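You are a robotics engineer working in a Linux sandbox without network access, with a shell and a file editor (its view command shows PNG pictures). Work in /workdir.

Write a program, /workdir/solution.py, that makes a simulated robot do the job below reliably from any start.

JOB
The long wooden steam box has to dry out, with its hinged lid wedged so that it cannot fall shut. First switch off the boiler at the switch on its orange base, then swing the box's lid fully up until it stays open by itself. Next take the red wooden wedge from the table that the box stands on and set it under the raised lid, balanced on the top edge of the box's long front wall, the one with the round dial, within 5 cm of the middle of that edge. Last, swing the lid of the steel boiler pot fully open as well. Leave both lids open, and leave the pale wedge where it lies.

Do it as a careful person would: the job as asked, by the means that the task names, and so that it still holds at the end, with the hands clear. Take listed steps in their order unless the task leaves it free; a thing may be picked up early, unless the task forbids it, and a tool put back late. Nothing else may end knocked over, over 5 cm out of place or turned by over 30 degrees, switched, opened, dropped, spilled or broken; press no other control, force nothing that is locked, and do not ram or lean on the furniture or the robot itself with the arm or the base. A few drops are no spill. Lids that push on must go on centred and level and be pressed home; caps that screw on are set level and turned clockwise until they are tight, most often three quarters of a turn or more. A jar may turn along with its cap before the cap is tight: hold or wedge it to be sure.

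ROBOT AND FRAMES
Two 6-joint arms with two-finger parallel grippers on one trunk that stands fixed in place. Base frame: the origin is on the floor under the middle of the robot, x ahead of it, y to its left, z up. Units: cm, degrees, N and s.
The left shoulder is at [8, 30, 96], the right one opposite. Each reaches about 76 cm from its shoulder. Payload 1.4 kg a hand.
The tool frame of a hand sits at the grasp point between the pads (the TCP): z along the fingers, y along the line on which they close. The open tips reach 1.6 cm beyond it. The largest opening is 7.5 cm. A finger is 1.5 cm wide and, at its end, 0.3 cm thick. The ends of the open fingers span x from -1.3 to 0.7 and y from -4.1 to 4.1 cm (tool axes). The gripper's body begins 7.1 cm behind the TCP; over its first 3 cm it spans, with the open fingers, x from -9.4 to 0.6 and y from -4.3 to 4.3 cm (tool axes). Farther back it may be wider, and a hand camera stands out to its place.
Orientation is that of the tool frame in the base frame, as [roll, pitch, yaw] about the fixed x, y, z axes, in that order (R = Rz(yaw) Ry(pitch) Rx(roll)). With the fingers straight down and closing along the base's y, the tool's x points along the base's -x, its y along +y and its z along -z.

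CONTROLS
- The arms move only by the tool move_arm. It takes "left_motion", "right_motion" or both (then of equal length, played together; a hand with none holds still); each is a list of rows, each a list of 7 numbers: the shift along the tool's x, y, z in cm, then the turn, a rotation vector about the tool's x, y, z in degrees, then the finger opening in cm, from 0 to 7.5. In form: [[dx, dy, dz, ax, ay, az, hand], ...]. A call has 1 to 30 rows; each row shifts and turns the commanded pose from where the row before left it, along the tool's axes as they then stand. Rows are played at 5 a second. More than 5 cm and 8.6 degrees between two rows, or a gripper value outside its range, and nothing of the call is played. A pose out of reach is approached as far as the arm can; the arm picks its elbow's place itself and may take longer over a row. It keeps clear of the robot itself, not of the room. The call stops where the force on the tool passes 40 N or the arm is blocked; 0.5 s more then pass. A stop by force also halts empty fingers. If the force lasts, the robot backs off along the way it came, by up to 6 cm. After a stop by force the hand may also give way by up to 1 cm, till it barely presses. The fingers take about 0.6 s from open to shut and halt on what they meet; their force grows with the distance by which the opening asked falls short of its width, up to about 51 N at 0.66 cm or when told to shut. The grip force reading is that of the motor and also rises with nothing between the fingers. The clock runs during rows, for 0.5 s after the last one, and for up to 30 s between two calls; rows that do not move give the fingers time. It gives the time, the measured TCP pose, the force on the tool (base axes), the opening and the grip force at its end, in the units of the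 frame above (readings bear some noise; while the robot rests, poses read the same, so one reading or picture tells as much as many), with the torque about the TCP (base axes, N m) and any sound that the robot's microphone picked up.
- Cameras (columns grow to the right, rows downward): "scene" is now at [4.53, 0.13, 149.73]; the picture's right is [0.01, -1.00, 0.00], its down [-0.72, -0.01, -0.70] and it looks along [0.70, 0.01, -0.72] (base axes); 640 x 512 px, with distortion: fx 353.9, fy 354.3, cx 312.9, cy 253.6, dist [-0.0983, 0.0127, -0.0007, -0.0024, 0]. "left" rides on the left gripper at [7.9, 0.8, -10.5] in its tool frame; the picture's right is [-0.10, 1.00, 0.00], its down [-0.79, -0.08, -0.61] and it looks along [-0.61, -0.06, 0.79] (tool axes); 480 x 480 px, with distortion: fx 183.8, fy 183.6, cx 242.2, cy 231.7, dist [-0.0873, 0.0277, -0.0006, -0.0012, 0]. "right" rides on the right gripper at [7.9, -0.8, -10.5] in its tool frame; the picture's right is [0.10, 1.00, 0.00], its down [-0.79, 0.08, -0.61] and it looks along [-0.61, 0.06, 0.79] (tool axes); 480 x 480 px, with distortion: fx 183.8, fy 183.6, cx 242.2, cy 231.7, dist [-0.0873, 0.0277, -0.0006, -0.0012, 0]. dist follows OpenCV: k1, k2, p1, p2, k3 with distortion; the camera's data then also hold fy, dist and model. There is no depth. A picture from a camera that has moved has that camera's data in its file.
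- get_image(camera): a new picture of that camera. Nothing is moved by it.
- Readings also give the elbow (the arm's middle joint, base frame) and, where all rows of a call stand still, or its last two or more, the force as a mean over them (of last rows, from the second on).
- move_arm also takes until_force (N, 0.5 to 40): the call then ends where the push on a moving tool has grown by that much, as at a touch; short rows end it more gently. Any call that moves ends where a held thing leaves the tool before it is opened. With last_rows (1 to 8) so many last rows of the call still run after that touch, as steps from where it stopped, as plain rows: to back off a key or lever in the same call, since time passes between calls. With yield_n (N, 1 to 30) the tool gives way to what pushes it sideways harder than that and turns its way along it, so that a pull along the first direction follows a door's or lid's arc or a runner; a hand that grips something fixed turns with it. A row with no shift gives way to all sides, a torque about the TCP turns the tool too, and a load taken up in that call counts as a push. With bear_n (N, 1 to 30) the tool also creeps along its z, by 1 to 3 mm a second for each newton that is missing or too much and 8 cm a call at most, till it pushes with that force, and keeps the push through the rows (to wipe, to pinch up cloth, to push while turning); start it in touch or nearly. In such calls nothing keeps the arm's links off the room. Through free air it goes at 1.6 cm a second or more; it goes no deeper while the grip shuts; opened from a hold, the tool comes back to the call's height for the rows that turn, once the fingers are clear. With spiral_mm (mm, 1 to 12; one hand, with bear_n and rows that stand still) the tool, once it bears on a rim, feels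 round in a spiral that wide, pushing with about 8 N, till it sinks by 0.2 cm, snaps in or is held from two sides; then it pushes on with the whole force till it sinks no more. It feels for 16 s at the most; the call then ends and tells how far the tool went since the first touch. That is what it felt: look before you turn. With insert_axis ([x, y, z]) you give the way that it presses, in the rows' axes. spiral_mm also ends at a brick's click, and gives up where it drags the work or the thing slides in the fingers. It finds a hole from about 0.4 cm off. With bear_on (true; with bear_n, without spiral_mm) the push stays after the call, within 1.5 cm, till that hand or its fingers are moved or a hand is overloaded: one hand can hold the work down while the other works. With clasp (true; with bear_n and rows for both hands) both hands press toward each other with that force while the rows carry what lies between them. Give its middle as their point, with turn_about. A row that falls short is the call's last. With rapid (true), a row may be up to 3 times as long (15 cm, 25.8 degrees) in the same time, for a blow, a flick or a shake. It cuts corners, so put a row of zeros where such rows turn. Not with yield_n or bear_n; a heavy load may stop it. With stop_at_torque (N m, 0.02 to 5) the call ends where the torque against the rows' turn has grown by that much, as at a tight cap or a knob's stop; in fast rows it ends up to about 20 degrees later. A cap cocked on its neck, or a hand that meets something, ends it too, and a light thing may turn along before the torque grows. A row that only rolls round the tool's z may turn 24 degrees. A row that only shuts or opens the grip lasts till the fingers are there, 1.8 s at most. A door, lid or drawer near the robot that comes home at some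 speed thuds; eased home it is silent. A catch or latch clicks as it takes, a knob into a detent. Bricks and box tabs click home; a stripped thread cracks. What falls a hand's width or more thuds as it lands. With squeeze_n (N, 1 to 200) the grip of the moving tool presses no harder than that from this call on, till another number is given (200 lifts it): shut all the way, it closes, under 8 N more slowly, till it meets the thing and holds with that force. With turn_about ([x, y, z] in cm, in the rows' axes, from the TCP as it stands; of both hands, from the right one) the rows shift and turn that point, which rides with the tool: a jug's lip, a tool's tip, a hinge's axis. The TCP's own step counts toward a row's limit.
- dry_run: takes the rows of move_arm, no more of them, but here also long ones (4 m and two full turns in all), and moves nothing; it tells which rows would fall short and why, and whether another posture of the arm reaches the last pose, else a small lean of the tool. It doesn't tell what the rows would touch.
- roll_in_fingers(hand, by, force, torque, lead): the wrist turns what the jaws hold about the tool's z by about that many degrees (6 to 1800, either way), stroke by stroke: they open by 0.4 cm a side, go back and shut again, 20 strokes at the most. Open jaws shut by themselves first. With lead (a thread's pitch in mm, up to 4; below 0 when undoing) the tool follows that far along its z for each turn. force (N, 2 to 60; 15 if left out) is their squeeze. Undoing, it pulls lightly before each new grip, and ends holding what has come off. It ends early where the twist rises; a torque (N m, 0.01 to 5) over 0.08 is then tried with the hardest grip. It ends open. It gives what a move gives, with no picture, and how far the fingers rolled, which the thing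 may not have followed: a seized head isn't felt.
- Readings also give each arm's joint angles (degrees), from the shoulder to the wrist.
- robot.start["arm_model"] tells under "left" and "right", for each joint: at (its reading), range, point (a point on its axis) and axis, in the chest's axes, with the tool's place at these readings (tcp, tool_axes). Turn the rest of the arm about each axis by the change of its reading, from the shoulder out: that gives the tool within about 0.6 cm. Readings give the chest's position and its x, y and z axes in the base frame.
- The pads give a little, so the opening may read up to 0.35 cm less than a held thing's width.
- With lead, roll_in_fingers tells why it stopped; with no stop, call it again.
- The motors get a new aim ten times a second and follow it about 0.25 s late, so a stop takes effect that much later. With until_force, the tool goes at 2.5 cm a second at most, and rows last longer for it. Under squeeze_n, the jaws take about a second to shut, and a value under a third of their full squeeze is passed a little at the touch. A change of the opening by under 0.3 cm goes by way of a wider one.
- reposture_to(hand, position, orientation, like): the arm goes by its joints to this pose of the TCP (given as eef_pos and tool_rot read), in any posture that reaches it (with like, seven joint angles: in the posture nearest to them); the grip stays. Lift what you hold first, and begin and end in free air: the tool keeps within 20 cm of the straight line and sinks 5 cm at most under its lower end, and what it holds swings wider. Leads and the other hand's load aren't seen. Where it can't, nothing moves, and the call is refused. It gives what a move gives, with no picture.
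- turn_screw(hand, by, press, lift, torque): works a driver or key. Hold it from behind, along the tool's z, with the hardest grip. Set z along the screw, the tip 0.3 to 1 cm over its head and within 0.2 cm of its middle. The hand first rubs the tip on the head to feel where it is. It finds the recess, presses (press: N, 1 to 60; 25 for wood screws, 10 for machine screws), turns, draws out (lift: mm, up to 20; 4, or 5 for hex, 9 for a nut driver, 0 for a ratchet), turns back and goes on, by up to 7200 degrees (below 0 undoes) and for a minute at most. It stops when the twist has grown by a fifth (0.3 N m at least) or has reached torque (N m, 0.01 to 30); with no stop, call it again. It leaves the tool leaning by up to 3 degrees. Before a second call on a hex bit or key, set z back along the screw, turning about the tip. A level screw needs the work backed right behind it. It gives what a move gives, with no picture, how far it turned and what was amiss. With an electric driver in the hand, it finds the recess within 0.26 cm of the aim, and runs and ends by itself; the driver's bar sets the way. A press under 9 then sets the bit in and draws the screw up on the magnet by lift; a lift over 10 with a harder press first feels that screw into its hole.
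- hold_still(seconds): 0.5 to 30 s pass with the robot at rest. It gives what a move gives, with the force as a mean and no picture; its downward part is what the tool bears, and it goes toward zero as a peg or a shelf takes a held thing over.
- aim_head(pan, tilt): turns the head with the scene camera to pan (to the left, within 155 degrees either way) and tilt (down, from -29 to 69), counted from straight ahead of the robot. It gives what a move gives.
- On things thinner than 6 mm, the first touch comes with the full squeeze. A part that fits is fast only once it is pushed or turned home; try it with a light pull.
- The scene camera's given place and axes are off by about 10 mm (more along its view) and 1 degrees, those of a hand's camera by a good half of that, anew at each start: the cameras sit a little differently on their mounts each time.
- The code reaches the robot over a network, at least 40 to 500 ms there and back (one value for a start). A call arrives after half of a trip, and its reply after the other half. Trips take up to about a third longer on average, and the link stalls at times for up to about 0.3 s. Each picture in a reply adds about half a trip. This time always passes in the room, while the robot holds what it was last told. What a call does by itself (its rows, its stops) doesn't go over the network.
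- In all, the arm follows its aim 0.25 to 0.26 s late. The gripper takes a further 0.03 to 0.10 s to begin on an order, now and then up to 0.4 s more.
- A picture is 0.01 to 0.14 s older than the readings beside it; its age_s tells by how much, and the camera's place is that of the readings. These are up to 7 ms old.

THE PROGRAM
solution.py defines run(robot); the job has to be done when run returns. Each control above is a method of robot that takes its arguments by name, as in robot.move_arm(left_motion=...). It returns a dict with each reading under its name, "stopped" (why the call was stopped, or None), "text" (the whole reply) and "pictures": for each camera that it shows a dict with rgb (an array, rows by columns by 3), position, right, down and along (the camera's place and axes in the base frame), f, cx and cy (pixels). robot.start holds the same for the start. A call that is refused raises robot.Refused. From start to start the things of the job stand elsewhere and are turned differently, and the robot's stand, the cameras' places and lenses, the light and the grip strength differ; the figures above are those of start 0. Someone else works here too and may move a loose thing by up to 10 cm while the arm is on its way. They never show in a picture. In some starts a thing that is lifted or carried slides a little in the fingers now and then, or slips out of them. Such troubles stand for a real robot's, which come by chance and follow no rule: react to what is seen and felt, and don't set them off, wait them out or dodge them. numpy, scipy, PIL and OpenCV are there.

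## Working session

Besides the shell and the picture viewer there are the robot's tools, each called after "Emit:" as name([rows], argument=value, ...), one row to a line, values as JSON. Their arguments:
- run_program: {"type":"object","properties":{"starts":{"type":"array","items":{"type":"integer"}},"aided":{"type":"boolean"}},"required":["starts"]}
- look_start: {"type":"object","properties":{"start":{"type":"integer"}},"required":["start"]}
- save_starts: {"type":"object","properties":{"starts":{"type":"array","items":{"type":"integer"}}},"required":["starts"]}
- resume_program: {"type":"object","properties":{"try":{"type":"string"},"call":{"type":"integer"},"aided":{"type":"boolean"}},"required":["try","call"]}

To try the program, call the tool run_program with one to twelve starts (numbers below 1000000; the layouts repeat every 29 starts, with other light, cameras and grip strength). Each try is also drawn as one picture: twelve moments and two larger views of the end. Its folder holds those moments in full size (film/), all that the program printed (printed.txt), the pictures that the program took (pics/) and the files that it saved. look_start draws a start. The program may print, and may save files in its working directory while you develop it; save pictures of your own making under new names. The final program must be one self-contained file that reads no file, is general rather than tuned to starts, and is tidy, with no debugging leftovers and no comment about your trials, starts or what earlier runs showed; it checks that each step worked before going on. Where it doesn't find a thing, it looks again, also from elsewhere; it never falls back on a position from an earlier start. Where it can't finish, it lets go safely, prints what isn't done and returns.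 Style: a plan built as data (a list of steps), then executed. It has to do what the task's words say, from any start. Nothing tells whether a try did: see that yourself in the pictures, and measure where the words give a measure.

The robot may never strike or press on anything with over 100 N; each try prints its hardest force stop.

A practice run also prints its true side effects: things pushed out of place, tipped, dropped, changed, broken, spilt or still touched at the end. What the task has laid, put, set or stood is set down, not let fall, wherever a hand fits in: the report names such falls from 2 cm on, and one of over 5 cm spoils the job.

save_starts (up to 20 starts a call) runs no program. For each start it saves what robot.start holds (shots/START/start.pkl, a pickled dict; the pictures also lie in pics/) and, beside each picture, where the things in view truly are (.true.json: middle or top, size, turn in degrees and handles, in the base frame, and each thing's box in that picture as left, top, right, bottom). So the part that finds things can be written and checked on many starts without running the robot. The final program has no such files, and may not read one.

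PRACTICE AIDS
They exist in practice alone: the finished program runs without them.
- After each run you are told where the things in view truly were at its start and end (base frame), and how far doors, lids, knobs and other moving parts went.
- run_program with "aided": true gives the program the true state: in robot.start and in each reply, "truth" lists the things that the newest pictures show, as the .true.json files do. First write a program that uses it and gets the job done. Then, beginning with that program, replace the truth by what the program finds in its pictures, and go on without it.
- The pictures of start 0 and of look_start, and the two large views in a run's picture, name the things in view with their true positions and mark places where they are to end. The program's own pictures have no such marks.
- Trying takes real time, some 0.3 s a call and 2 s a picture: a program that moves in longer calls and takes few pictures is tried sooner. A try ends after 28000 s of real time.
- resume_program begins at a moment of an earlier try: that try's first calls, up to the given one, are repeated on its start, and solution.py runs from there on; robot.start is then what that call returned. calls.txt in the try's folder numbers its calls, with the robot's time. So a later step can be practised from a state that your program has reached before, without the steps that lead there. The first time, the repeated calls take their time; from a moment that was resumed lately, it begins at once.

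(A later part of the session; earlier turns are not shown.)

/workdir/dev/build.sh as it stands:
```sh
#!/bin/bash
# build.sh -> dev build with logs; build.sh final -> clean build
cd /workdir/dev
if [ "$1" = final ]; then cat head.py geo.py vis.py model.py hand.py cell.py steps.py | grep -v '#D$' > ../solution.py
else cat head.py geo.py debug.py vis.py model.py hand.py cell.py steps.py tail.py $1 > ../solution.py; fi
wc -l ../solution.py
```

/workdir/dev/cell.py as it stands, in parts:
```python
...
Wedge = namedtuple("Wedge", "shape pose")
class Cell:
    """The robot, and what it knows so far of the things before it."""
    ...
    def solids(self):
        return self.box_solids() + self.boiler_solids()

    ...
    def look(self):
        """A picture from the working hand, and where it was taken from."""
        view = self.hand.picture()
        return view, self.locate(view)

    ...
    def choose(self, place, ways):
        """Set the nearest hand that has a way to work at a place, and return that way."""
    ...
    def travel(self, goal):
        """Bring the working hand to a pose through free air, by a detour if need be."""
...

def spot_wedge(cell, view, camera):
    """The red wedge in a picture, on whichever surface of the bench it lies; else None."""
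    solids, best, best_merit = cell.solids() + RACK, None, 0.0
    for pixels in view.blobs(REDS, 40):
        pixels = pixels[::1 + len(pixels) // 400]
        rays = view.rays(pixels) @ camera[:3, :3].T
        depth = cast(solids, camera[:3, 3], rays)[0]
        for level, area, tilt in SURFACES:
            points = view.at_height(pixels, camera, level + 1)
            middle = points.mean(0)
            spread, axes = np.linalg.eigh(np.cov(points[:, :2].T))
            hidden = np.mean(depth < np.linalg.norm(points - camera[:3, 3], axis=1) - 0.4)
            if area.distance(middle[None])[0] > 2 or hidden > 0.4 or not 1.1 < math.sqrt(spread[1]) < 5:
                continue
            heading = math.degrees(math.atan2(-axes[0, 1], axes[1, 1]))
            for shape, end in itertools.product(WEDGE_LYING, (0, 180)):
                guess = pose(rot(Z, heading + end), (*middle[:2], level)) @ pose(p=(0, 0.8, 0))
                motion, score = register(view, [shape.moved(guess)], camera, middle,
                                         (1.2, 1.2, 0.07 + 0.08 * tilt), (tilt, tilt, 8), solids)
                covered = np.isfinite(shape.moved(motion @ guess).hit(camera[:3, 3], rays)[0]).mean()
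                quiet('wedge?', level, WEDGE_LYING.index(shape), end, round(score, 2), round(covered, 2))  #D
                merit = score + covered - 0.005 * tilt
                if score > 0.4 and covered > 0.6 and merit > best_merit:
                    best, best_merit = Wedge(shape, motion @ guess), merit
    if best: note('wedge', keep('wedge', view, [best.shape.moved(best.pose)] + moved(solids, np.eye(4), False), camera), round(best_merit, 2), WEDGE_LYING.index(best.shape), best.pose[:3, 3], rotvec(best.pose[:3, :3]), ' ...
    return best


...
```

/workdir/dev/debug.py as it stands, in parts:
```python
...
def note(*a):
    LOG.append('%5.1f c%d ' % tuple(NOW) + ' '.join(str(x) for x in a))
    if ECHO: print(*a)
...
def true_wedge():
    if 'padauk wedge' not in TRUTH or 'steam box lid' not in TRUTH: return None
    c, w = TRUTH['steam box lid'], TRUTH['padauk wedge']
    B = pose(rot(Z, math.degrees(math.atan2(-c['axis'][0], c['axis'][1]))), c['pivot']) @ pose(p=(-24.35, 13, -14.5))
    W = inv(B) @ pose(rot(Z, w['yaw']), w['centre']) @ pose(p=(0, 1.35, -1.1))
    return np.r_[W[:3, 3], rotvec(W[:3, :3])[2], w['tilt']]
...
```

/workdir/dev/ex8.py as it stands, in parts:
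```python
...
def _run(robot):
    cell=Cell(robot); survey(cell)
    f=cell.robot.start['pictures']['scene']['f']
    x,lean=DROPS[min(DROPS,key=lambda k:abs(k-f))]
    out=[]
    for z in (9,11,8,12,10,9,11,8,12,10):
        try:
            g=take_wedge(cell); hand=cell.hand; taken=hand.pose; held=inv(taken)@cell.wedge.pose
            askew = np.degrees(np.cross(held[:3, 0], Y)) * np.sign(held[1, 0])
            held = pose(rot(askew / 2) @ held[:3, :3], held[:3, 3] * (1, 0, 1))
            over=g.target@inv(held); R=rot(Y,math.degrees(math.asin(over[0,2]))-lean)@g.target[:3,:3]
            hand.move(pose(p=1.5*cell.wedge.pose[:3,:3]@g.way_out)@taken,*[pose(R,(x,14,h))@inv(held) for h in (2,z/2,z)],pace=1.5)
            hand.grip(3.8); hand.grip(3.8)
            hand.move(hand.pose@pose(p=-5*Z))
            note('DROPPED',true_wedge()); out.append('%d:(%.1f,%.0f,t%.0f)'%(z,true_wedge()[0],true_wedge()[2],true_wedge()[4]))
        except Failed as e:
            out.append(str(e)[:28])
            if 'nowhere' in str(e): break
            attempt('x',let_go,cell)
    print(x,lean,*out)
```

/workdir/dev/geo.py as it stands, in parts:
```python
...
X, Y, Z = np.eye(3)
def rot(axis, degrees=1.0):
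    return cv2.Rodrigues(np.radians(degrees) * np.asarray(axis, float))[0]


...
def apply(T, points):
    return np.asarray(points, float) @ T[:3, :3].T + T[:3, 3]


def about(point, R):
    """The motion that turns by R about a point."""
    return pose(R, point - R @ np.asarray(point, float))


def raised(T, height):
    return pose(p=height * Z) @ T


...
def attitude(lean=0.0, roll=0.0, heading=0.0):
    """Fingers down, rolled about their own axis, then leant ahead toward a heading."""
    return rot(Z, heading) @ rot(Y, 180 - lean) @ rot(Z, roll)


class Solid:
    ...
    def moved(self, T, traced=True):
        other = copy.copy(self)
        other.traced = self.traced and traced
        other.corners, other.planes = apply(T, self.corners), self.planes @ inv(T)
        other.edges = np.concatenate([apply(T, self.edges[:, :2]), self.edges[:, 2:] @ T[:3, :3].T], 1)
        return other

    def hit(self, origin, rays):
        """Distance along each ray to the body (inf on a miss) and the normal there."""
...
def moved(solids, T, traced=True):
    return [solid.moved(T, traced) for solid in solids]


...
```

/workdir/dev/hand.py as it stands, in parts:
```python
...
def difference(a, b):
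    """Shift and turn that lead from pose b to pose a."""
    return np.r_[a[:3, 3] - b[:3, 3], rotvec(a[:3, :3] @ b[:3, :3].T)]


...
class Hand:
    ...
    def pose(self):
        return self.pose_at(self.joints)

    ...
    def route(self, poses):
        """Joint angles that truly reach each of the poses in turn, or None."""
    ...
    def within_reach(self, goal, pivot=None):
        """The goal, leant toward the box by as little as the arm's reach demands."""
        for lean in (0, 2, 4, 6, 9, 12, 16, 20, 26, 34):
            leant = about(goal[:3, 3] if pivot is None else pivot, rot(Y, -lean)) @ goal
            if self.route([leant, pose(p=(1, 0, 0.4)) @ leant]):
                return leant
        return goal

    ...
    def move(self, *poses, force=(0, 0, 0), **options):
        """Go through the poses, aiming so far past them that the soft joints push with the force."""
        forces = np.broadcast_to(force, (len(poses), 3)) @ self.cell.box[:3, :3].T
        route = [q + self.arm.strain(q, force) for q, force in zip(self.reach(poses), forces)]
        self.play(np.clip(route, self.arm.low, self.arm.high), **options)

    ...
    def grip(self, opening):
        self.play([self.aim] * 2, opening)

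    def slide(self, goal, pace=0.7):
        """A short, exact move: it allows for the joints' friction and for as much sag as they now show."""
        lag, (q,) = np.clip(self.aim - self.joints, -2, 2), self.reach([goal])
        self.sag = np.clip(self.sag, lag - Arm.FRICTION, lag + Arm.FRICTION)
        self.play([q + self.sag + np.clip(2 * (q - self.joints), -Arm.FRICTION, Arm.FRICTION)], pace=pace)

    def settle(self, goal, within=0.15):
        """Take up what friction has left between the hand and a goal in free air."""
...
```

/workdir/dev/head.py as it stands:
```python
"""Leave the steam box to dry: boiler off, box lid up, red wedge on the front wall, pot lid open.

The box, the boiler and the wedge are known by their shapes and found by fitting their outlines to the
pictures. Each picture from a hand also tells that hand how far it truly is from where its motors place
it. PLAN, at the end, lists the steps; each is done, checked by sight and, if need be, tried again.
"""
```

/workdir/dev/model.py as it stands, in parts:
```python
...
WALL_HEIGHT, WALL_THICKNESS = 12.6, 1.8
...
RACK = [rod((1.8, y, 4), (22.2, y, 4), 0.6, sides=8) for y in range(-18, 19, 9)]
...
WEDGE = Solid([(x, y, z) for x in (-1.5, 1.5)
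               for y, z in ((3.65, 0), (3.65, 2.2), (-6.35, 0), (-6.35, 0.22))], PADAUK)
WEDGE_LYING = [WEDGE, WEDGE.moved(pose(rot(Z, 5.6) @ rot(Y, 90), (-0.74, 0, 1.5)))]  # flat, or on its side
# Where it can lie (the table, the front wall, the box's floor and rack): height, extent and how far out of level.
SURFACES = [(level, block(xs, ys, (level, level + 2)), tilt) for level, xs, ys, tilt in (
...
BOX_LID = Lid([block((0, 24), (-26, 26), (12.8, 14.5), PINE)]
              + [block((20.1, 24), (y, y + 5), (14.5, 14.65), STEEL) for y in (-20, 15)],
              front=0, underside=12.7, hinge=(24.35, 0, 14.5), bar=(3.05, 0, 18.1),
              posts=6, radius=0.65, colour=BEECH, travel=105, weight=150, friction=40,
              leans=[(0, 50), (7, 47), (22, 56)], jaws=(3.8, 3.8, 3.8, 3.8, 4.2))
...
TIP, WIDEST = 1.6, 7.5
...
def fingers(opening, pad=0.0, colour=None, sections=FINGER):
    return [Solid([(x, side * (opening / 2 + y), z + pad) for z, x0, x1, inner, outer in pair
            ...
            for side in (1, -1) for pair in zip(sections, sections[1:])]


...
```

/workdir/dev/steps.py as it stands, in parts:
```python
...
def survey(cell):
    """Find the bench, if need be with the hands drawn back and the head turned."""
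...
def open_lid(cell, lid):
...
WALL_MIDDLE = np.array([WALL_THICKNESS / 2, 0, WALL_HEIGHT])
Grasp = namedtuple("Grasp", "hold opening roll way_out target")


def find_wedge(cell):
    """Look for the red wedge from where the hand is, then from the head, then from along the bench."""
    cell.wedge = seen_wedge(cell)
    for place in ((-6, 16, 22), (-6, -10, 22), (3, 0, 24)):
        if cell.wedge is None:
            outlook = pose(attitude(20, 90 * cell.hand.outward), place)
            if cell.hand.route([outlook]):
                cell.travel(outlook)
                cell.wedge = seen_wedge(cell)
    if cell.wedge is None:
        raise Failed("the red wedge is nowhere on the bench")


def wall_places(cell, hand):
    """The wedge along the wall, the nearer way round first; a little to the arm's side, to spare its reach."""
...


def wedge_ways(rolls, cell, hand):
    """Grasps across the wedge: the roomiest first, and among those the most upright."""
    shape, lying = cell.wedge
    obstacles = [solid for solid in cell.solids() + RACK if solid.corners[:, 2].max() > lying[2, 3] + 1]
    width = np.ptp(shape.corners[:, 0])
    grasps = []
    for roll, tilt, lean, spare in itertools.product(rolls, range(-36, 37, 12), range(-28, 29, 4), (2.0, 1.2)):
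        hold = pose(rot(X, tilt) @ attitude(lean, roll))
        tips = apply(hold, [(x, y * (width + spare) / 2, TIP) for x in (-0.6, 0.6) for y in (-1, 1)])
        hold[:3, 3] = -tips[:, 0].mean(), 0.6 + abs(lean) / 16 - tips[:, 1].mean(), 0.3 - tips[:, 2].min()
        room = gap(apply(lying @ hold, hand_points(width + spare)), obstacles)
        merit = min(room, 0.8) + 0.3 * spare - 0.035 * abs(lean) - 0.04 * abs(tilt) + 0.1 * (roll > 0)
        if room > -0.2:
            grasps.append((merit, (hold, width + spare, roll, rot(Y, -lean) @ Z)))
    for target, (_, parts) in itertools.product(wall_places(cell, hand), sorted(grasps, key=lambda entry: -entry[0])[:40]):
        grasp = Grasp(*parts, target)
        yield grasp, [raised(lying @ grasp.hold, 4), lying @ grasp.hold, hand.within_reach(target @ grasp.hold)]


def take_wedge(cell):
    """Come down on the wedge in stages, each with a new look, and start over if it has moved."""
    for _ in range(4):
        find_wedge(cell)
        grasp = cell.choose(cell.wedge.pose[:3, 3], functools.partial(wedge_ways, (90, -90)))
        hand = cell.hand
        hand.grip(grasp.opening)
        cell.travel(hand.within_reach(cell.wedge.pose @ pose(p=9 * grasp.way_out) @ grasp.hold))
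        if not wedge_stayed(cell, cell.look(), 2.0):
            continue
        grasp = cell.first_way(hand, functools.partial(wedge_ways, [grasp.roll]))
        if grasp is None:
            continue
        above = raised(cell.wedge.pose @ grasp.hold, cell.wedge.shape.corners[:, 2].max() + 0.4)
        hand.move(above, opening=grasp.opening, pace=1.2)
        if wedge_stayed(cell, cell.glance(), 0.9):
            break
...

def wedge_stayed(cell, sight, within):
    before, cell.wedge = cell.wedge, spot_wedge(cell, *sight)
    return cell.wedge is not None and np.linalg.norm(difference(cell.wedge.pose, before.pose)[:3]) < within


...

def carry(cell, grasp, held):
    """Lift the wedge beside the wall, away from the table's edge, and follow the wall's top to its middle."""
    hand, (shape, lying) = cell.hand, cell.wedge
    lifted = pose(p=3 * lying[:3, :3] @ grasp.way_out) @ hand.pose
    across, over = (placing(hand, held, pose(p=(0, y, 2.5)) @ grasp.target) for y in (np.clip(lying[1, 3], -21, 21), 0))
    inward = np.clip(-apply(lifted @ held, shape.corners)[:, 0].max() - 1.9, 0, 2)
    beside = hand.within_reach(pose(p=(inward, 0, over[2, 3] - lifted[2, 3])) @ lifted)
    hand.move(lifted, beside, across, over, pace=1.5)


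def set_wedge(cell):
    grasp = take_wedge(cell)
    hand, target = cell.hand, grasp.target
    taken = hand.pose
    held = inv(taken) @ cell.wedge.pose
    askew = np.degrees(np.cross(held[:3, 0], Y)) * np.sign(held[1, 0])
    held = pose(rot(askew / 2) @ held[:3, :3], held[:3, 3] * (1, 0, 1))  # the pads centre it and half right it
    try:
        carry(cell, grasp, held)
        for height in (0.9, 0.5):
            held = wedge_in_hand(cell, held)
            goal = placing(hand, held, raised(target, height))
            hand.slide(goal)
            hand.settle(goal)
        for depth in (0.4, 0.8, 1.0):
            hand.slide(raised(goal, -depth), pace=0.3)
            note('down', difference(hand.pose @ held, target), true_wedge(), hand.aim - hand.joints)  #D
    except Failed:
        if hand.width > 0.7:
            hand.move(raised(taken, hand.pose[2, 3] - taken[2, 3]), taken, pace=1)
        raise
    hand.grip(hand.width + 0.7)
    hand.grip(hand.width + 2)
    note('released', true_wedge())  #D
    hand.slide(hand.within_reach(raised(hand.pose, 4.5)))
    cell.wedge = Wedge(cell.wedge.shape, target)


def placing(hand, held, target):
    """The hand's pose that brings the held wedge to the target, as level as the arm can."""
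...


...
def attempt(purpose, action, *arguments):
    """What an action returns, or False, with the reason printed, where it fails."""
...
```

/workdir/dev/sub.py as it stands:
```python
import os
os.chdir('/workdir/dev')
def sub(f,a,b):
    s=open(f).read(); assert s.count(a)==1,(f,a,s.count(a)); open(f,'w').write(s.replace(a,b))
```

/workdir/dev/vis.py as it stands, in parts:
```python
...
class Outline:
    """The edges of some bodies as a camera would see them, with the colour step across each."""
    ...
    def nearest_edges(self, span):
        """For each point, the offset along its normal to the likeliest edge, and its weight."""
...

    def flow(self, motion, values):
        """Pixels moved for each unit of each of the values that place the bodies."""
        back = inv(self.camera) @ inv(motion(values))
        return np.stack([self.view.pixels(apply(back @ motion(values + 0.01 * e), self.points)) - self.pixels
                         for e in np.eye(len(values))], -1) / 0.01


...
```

```bash
cd /workdir/dev; cat > /tmp/e.py <<'EOF'
from sub import *
sub('vis.py','''    def flow(self, motion, values):''','''    def snugness(self):
        """Like score, but fine enough to tell shapes apart that differ by a pixel or two."""
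        offsets, quality = self.nearest_edges(3)
        return float((quality * np.exp(-offsets ** 2)).mean())

    def flow(self, motion, values):''')
sub('model.py','''WEDGE_LYING = [WEDGE, WEDGE.moved(pose(rot(Z, 5.6) @ rot(Y, 90), (-0.74, 0, 1.5)))]  # flat, or on its side
''','''WEDGE_FLAT = [WEDGE, WEDGE.moved(about(0.74 * Z, rot(rot(X, 5.6) @ Y, 180)))]
WEDGE_ON_SIDE = [WEDGE.moved(pose(rot(Z, 5.6 * side) @ rot(Y, 90 * side), (-0.74 * side, 0, 1.5))) for side in (1, -1)]
WEDGE_LYING = WEDGE_FLAT + WEDGE_ON_SIDE
''')
sub('cell.py','def spot_wedge(cell, view, camera):','def spot_wedge(cell, view, camera, shapes=WEDGE_LYING):')
sub('cell.py','itertools.product(WEDGE_LYING, (0, 180))','itertools.product(shapes, (0, 180))')
sub('cell.py','''                covered = np.isfinite(shape.moved(motion @ guess).hit(camera[:3, 3], rays)[0]).mean()
''','''                fitted = shape.moved(motion @ guess)
                covered = np.isfinite(fitted.hit(camera[:3, 3], rays)[0]).mean()
''')
sub('cell.py','''                merit = score + covered - 0.005 * tilt
                if score > 0.4 and covered > 0.6 and merit > best_merit:
                    best, best_merit = Wedge(shape, motion @ guess), merit
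''','''                if score > 0.4 and covered > 0.6:
                    merit = Outline(view, [fitted] + solids, camera, 1.5).snugness() + covered / 2 - tilt / 200
                    fits.append((merit + 0.01 * (shape is WEDGE), Wedge(shape, motion @ guess)))
    best_merit, best = max(fits, key=lambda fit: fit[0])  #D
''')
sub('cell.py',"solids, best, best_merit = cell.solids() + RACK, None, 0.0","solids, fits = moved(cell.solids() + RACK, np.eye(4), traced=False), [(0, None)]")
sub('cell.py',"    return best\n","    return max(fits, key=lambda fit: fit[0])[1]\n")
sub('steps.py',"""0.3 - tips[:, 2].min()
""","""tip_height - tips[:, 2].min()
""")
sub('steps.py',"""    width = np.ptp(shape.corners[:, 0])
""","""    width, tip_height = np.ptp(shape.corners[:, 0]), 1.2 if shape in WEDGE_ON_SIDE else 0.3
""")
sub('steps.py','''def wedge_stayed(cell, sight, within):
    before, cell.wedge = cell.wedge, spot_wedge(cell, *sight)
''','''def wedge_stayed(cell, sight, within, shapes=None):
    before = cell.wedge
    cell.wedge = spot_wedge(cell, *sight, shapes or [before.shape])
''')
sub('steps.py',"wedge_stayed(cell, cell.look(), 2.0)","wedge_stayed(cell, cell.look(), 2.0, WEDGE_LYING)")
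sub('steps.py','''        find_wedge(cell)
        grasp =''','''        find_wedge(cell)
        if -0.75 < cell.wedge.pose[0, 3] + np.ptp(cell.wedge.shape.corners[:, 0]) / 2 < 0.5:
            draw_from_wall(cell)
            continue
        grasp =''')
sub('steps.py','def take_wedge(cell):','''def drawing_ways(cell, hand):
    back = cell.wedge.shape.moved(cell.wedge.pose)
    over = apply(cell.wedge.pose, 5 * Z) - 0.3 * X
    touch = over - back.hit(over, -Z[None])[0].clip(max=4) * Z
    for roll in (90, -90):
        poses = [pose(attitude(26, roll), touch + (x, 0, z)) @ pose(p=-TIP * Z)
                 for x, z in ((-3, 7), (0, 1.2), (0, 0), (-1.8, 0))]
        yield poses, poses


def draw_from_wall(cell):
    """Where no finger fits between the wedge and the wall, slide it out under the tips of the shut fingers."""
    clear, above, touching, drawn = cell.choose(cell.wedge.pose[:3, 3], drawing_ways)
    hand = cell.hand
    cell.travel(clear)
    cell.look()
    hand.move(above, above, opening=0, pace=1.5)
    hand.settle(above, 0.2)
    hand.move(touching, drawn, force=-3 * Z, pace=0.4)
    hand.move(clear, pace=1)


def take_wedge(cell):''')
s=open('steps.py').read()
a=s.index('def carry(');
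s=s[:a]+'''def lay_flat(cell, grasp):
    """Stand a wedge that was taken on its side on the table, and tip it onto its sole between loosened fingers."""
    hand, (shape, lying) = cell.hand, cell.wedge
    sole_corner, back_corner = apply(grasp.target, shape.corners[:2])
    upright, y = grasp.target[:3, :3] @ attitude(0, grasp.roll), np.clip(lying[1, 3], 6, 18)
    level = WALL_HEIGHT + 5 if lying[2, 3] > 1 else 3.5
    via, stood, tipped = (pose(rot(Y, -lean) @ upright, (x, y, z)) @ pose(p=-TIP * Z) for x, z, lean in
                          [(-4, level, 18), *(TIP_INWARD if sole_corner[0] > back_corner[0] else TIP_OUTWARD)])
    hand.move(hand.within_reach(raised(hand.pose, via[2, 3] - hand.pose[2, 3])), via, raised(stood, 0.6), pace=1)
    hand.settle(raised(stood, 0.6))
    hand.slide(stood)
    note('stood', true_wedge(), difference(hand.pose, stood))  #D
    hand.grip(hand.width + 1.1)
    hand.move(tipped, pace=0.4)
    note('tipped', true_wedge(), difference(hand.pose, tipped))  #D
    hand.move(tipped @ pose(p=-6 * Z), pace=1)


'''+s[a:]
open('steps.py','w').write(s)
sub('steps.py','''    grasp = take_wedge(cell)
    hand, target''','''    grasp = take_wedge(cell)
    for _ in range(2):
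        if cell.wedge.shape in WEDGE_ON_SIDE:
            lay_flat(cell, grasp)
            grasp = take_wedge(cell)
    hand, target''')
sub('steps.py','''Grasp = namedtuple(''','''# The fingertips' x, z and lean before and after they tip the wedge over, toward the wall or away from it.
TIP_INWARD, TIP_OUTWARD = [(-5.1, 1.4, 8), (-3.0, 2.5, 18)], [(-2.2, 1.6, 30), (-4.3, 2.6, 30)]
Grasp = namedtuple(''')
sub('steps.py','''    across, over = (placing(hand, held, pose(p=(0, y, 2.5)) @ grasp.target) for y in (np.clip(lying[1, 3], -21, 21), 0))
''','''    aside = np.clip(lying[1, 3], -21, 21) - grasp.target[1, 3]
    across, over = (placing(hand, held, pose(p=(0, y, 2.5)) @ grasp.target) for y in (aside, 0))
''')
sub('steps.py','''    for target, (_, parts) in itertools.product(wall_places(cell, hand), sorted(grasps, key=lambda entry: -entry[0])[:40]):
''','''    grasps.sort(key=lambda entry: -entry[0])
    for target, (_, parts) in itertools.product(wall_places(cell, hand), grasps[:40]):
''')
EOF
PYTHONPATH=$PYTHONPATH:/workdir/dev python3 /tmp/e.py
cat > ex9.py <<'EOF'

def _run(robot):
    global TIP_INWARD
    cell=Cell(robot); survey(cell); open_lid(cell,BOX_LID)
    out=[]; good=TIP_INWARD; n=0
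    def state():
        t=true_wedge(); return '(%.1f,%.0f,t%.0f)'%(t[0],t[2],t[4])
    for k in range(10):
        try:
            g=take_wedge(cell); hand=cell.hand; i=WEDGE_LYING.index(cell.wedge.shape)
            up=g.target[:3,:3]@attitude(0,g.roll)
            P=lambda x,z,lean: pose(rot(Y,-lean)@up,(x,13,z))@pose(p=-TIP*Z)
            if i>1:
                a,b=apply(g.target,cell.wedge.shape.corners[:2]); inward=a[0]>b[0]; n+=inward
                TIP_INWARD=TIP_OUTWARD if n%2==0 else good
                lay_flat(cell,g); out.append('%s%s'%('OUT' if not inward else 'IN' if n%2 else 'wrong',state()))
            elif k in (0,9):
                hand.move(P(-4.2,1,10),P(-4.2,0.4,10),pace=0.6); hand.grip(4.4); hand.move(P(-5,4,30),pace=1); hand.move(P(-7.5,2,40),opening=0,pace=1)
                hand.move(P(-7,0.8,40),P(-3.0,0.8,40),pace=0.5); hand.move(P(-6,6,30),opening=4,pace=1); out.append('push'+state())
            else:
                lean=next(l for l in range(84,40,-3) if hand.route([P(-2.2,2.2,l)]))
                hand.move(P(-4.2,2.5,12),P(-2.2,3,lean),P(-2.2,2.4,lean),pace=1.2); hand.grip(3.7); hand.move(P(-7,2.6,lean-10),P(-8,6,30),pace=0.8)
                out.append('roll%d/%d%s'%(i,lean,state()))
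        except Failed as e:
            out.append(str(e)[:28]); note('FAILED',e)
            if 'nowhere' in str(e): break
            attempt('x',let_go,cell)
    print(*out)
EOF
./build.sh ex9.py
```

```text
1457 ../solution.py
```

Emit:
run_program(starts=[15,26], aided=true)

```text
start 15: the program ran to its end; ended at 454 s after 282 calls; force stops 8, the hardest at 45 N; side effects: none; picture: runs/023_start15/film.png
truly, at the start (base frame, cm): steam boiler switch middle [47.9, -28.0, 77.9], turned to 50.0 degrees (shut 0.0, open 50.0); steam box lid middle [62.9, 13.0, 86.0], turned to -0.0 degrees (shut 0.0, open 105.0); padauk wedge middle [46.2, 26.0, 73.5], turned 0.0 degrees; boiler lid middle [62.7, -28.0, 94.7], turned to -0.0 degrees (shut 0.0, open 110.0); pine wedge middle [46.5, -15.0, 73.5], turned 0.0 degrees
truly, at the end (base frame, cm): steam boiler switch middle [47.9, -28.0, 77.9], turned to 50.0 degrees (shut 0.0, open 50.0); steam box lid middle [77.7, 13.0, 99.1], turned to 105.0 degrees (shut 0.0, open 105.0); padauk wedge middle [49.4, 22.6, 73.5], turned 1.0 degrees; boiler lid middle [62.7, -28.0, 94.7], turned to -0.0 degrees (shut 0.0, open 110.0); pine wedge middle [46.5, -15.0, 73.5], turned 0.0 degrees
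truly, parts that move: steam boiler switch turns from 0 (shut) to 50 (open) degrees: 50 at the start, 50 to 50 on the way, 50 at the end; steam box lid turns from 0 (shut) to 105 (open) degrees: -0 at the start, -0 to 105 on the way, 105 at the end; boiler lid turns from 0 (shut) to 110 (open) degrees: -0 at the start, -0 to -0 on the way, -0 at the end
push(-1.4,-0,t0) stopped in row 13 (left hand stopped in row 14 (left hand stopped in row 14 (left hand stopped in row 12 (left hand stopped in row 15 (left hand stopped in row 12 (left hand stopped in row 14 (left hand stopped in row 13 (left hand push(-1.6,-0,t0)

start 26: the program ran to its end; ended at 553 s after 334 calls; force stops 1, the hardest at 52 N; side effects: none; picture: runs/023_start26/film.png
truly, at the start (base frame, cm): steam boiler switch middle [47.9, -38.0, 77.9], turned to 50.0 degrees (shut 0.0, open 50.0); steam box lid middle [62.9, 3.0, 86.0], turned to -0.0 degrees (shut 0.0, open 105.0); padauk wedge middle [48.5, 20.0, 73.5], turned 0.0 degrees; boiler lid middle [62.7, -38.0, 94.7], turned to -0.0 degrees (shut 0.0, open 110.0); pine wedge middle [48.8, -21.0, 73.5], turned 0.0 degrees
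truly, at the end (base frame, cm): steam boiler switch middle [47.9, -38.0, 77.9], turned to 50.0 degrees (shut 0.0, open 50.0); steam box lid middle [77.7, 3.0, 99.1], turned to 105.0 degrees (shut 0.0, open 105.0); padauk wedge middle [49.4, 11.9, 73.5], turned 1.0 degrees; boiler lid middle [62.7, -38.0, 94.7], turned to -0.0 degrees (shut 0.0, open 110.0); pine wedge middle [48.8, -21.0, 73.5], turned 0.0 degrees
truly, parts that move: steam boiler switch turns from 0 (shut) to 50 (open) degrees: 50 at the start, 50 to 50 on the way, 50 at the end; steam box lid turns from 0 (shut) to 105 (open) degrees: -0 at the start, -0 to 105 on the way, 105 at the end; boiler lid turns from 0 (shut) to 110 (open) degrees: -0 at the start, -0 to -0 on the way, -0 at the end
push(-1.4,-0,t0) roll0/69(-1.6,-0,t0) roll0/69(-1.4,-0,t0) roll0/69(-1.6,-0,t0) the fingers shut on nothing stopped in row 18 (left hand roll0/69(-1.4,-0,t0) roll0/69(-1.6,-0,t0) roll0/69(-1.7,-0,t0) push(-1.6,-0,t0)
```

```bash
cd /workdir/dev; ls; cat build.sh; cat lg.sh; wc -l head.py geo.py vis.py model.py hand.py cell.py steps.py
```

```text
ba.py
base.py
build.sh
cell.py
debug.py
ex1.py
ex2.py
ex3.py
ex4.py
ex5.py
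ex6.py
ex7.py
ex8.py
ex9.py
final_022.txt
geo.py
hand.py
head.py
lg.sh
lib.py
mkdrop.py
mkdrop2.py
model.py
model0.py
mont.py
show.py
steps.py
sub.py
tail.py
vis.py
#!/bin/bash
# build.sh -> dev build with logs; build.sh final -> clean build
cd /workdir/dev
if [ "$1" = final ]; then cat head.py geo.py vis.py model.py hand.py cell.py steps.py | grep -v '#D$' > ../solution.py
else cat head.py geo.py debug.py vis.py model.py hand.py cell.py steps.py tail.py $1 > ../solution.py; fi
wc -l ../solution.py
#!/bin/bash
sed -E 's/ +/ /g; s/; the commanded pose is now the measured one//' /workdir/runs/$1/log.txt | grep -v '^ \.' | grep -v ' boiler 0\| calib ' | cut -c1-${2:-190}
    6 head.py
  122 geo.py
  222 vis.py
  109 model.py
  240 hand.py
  214 cell.py
  482 steps.py
 1395 total
```

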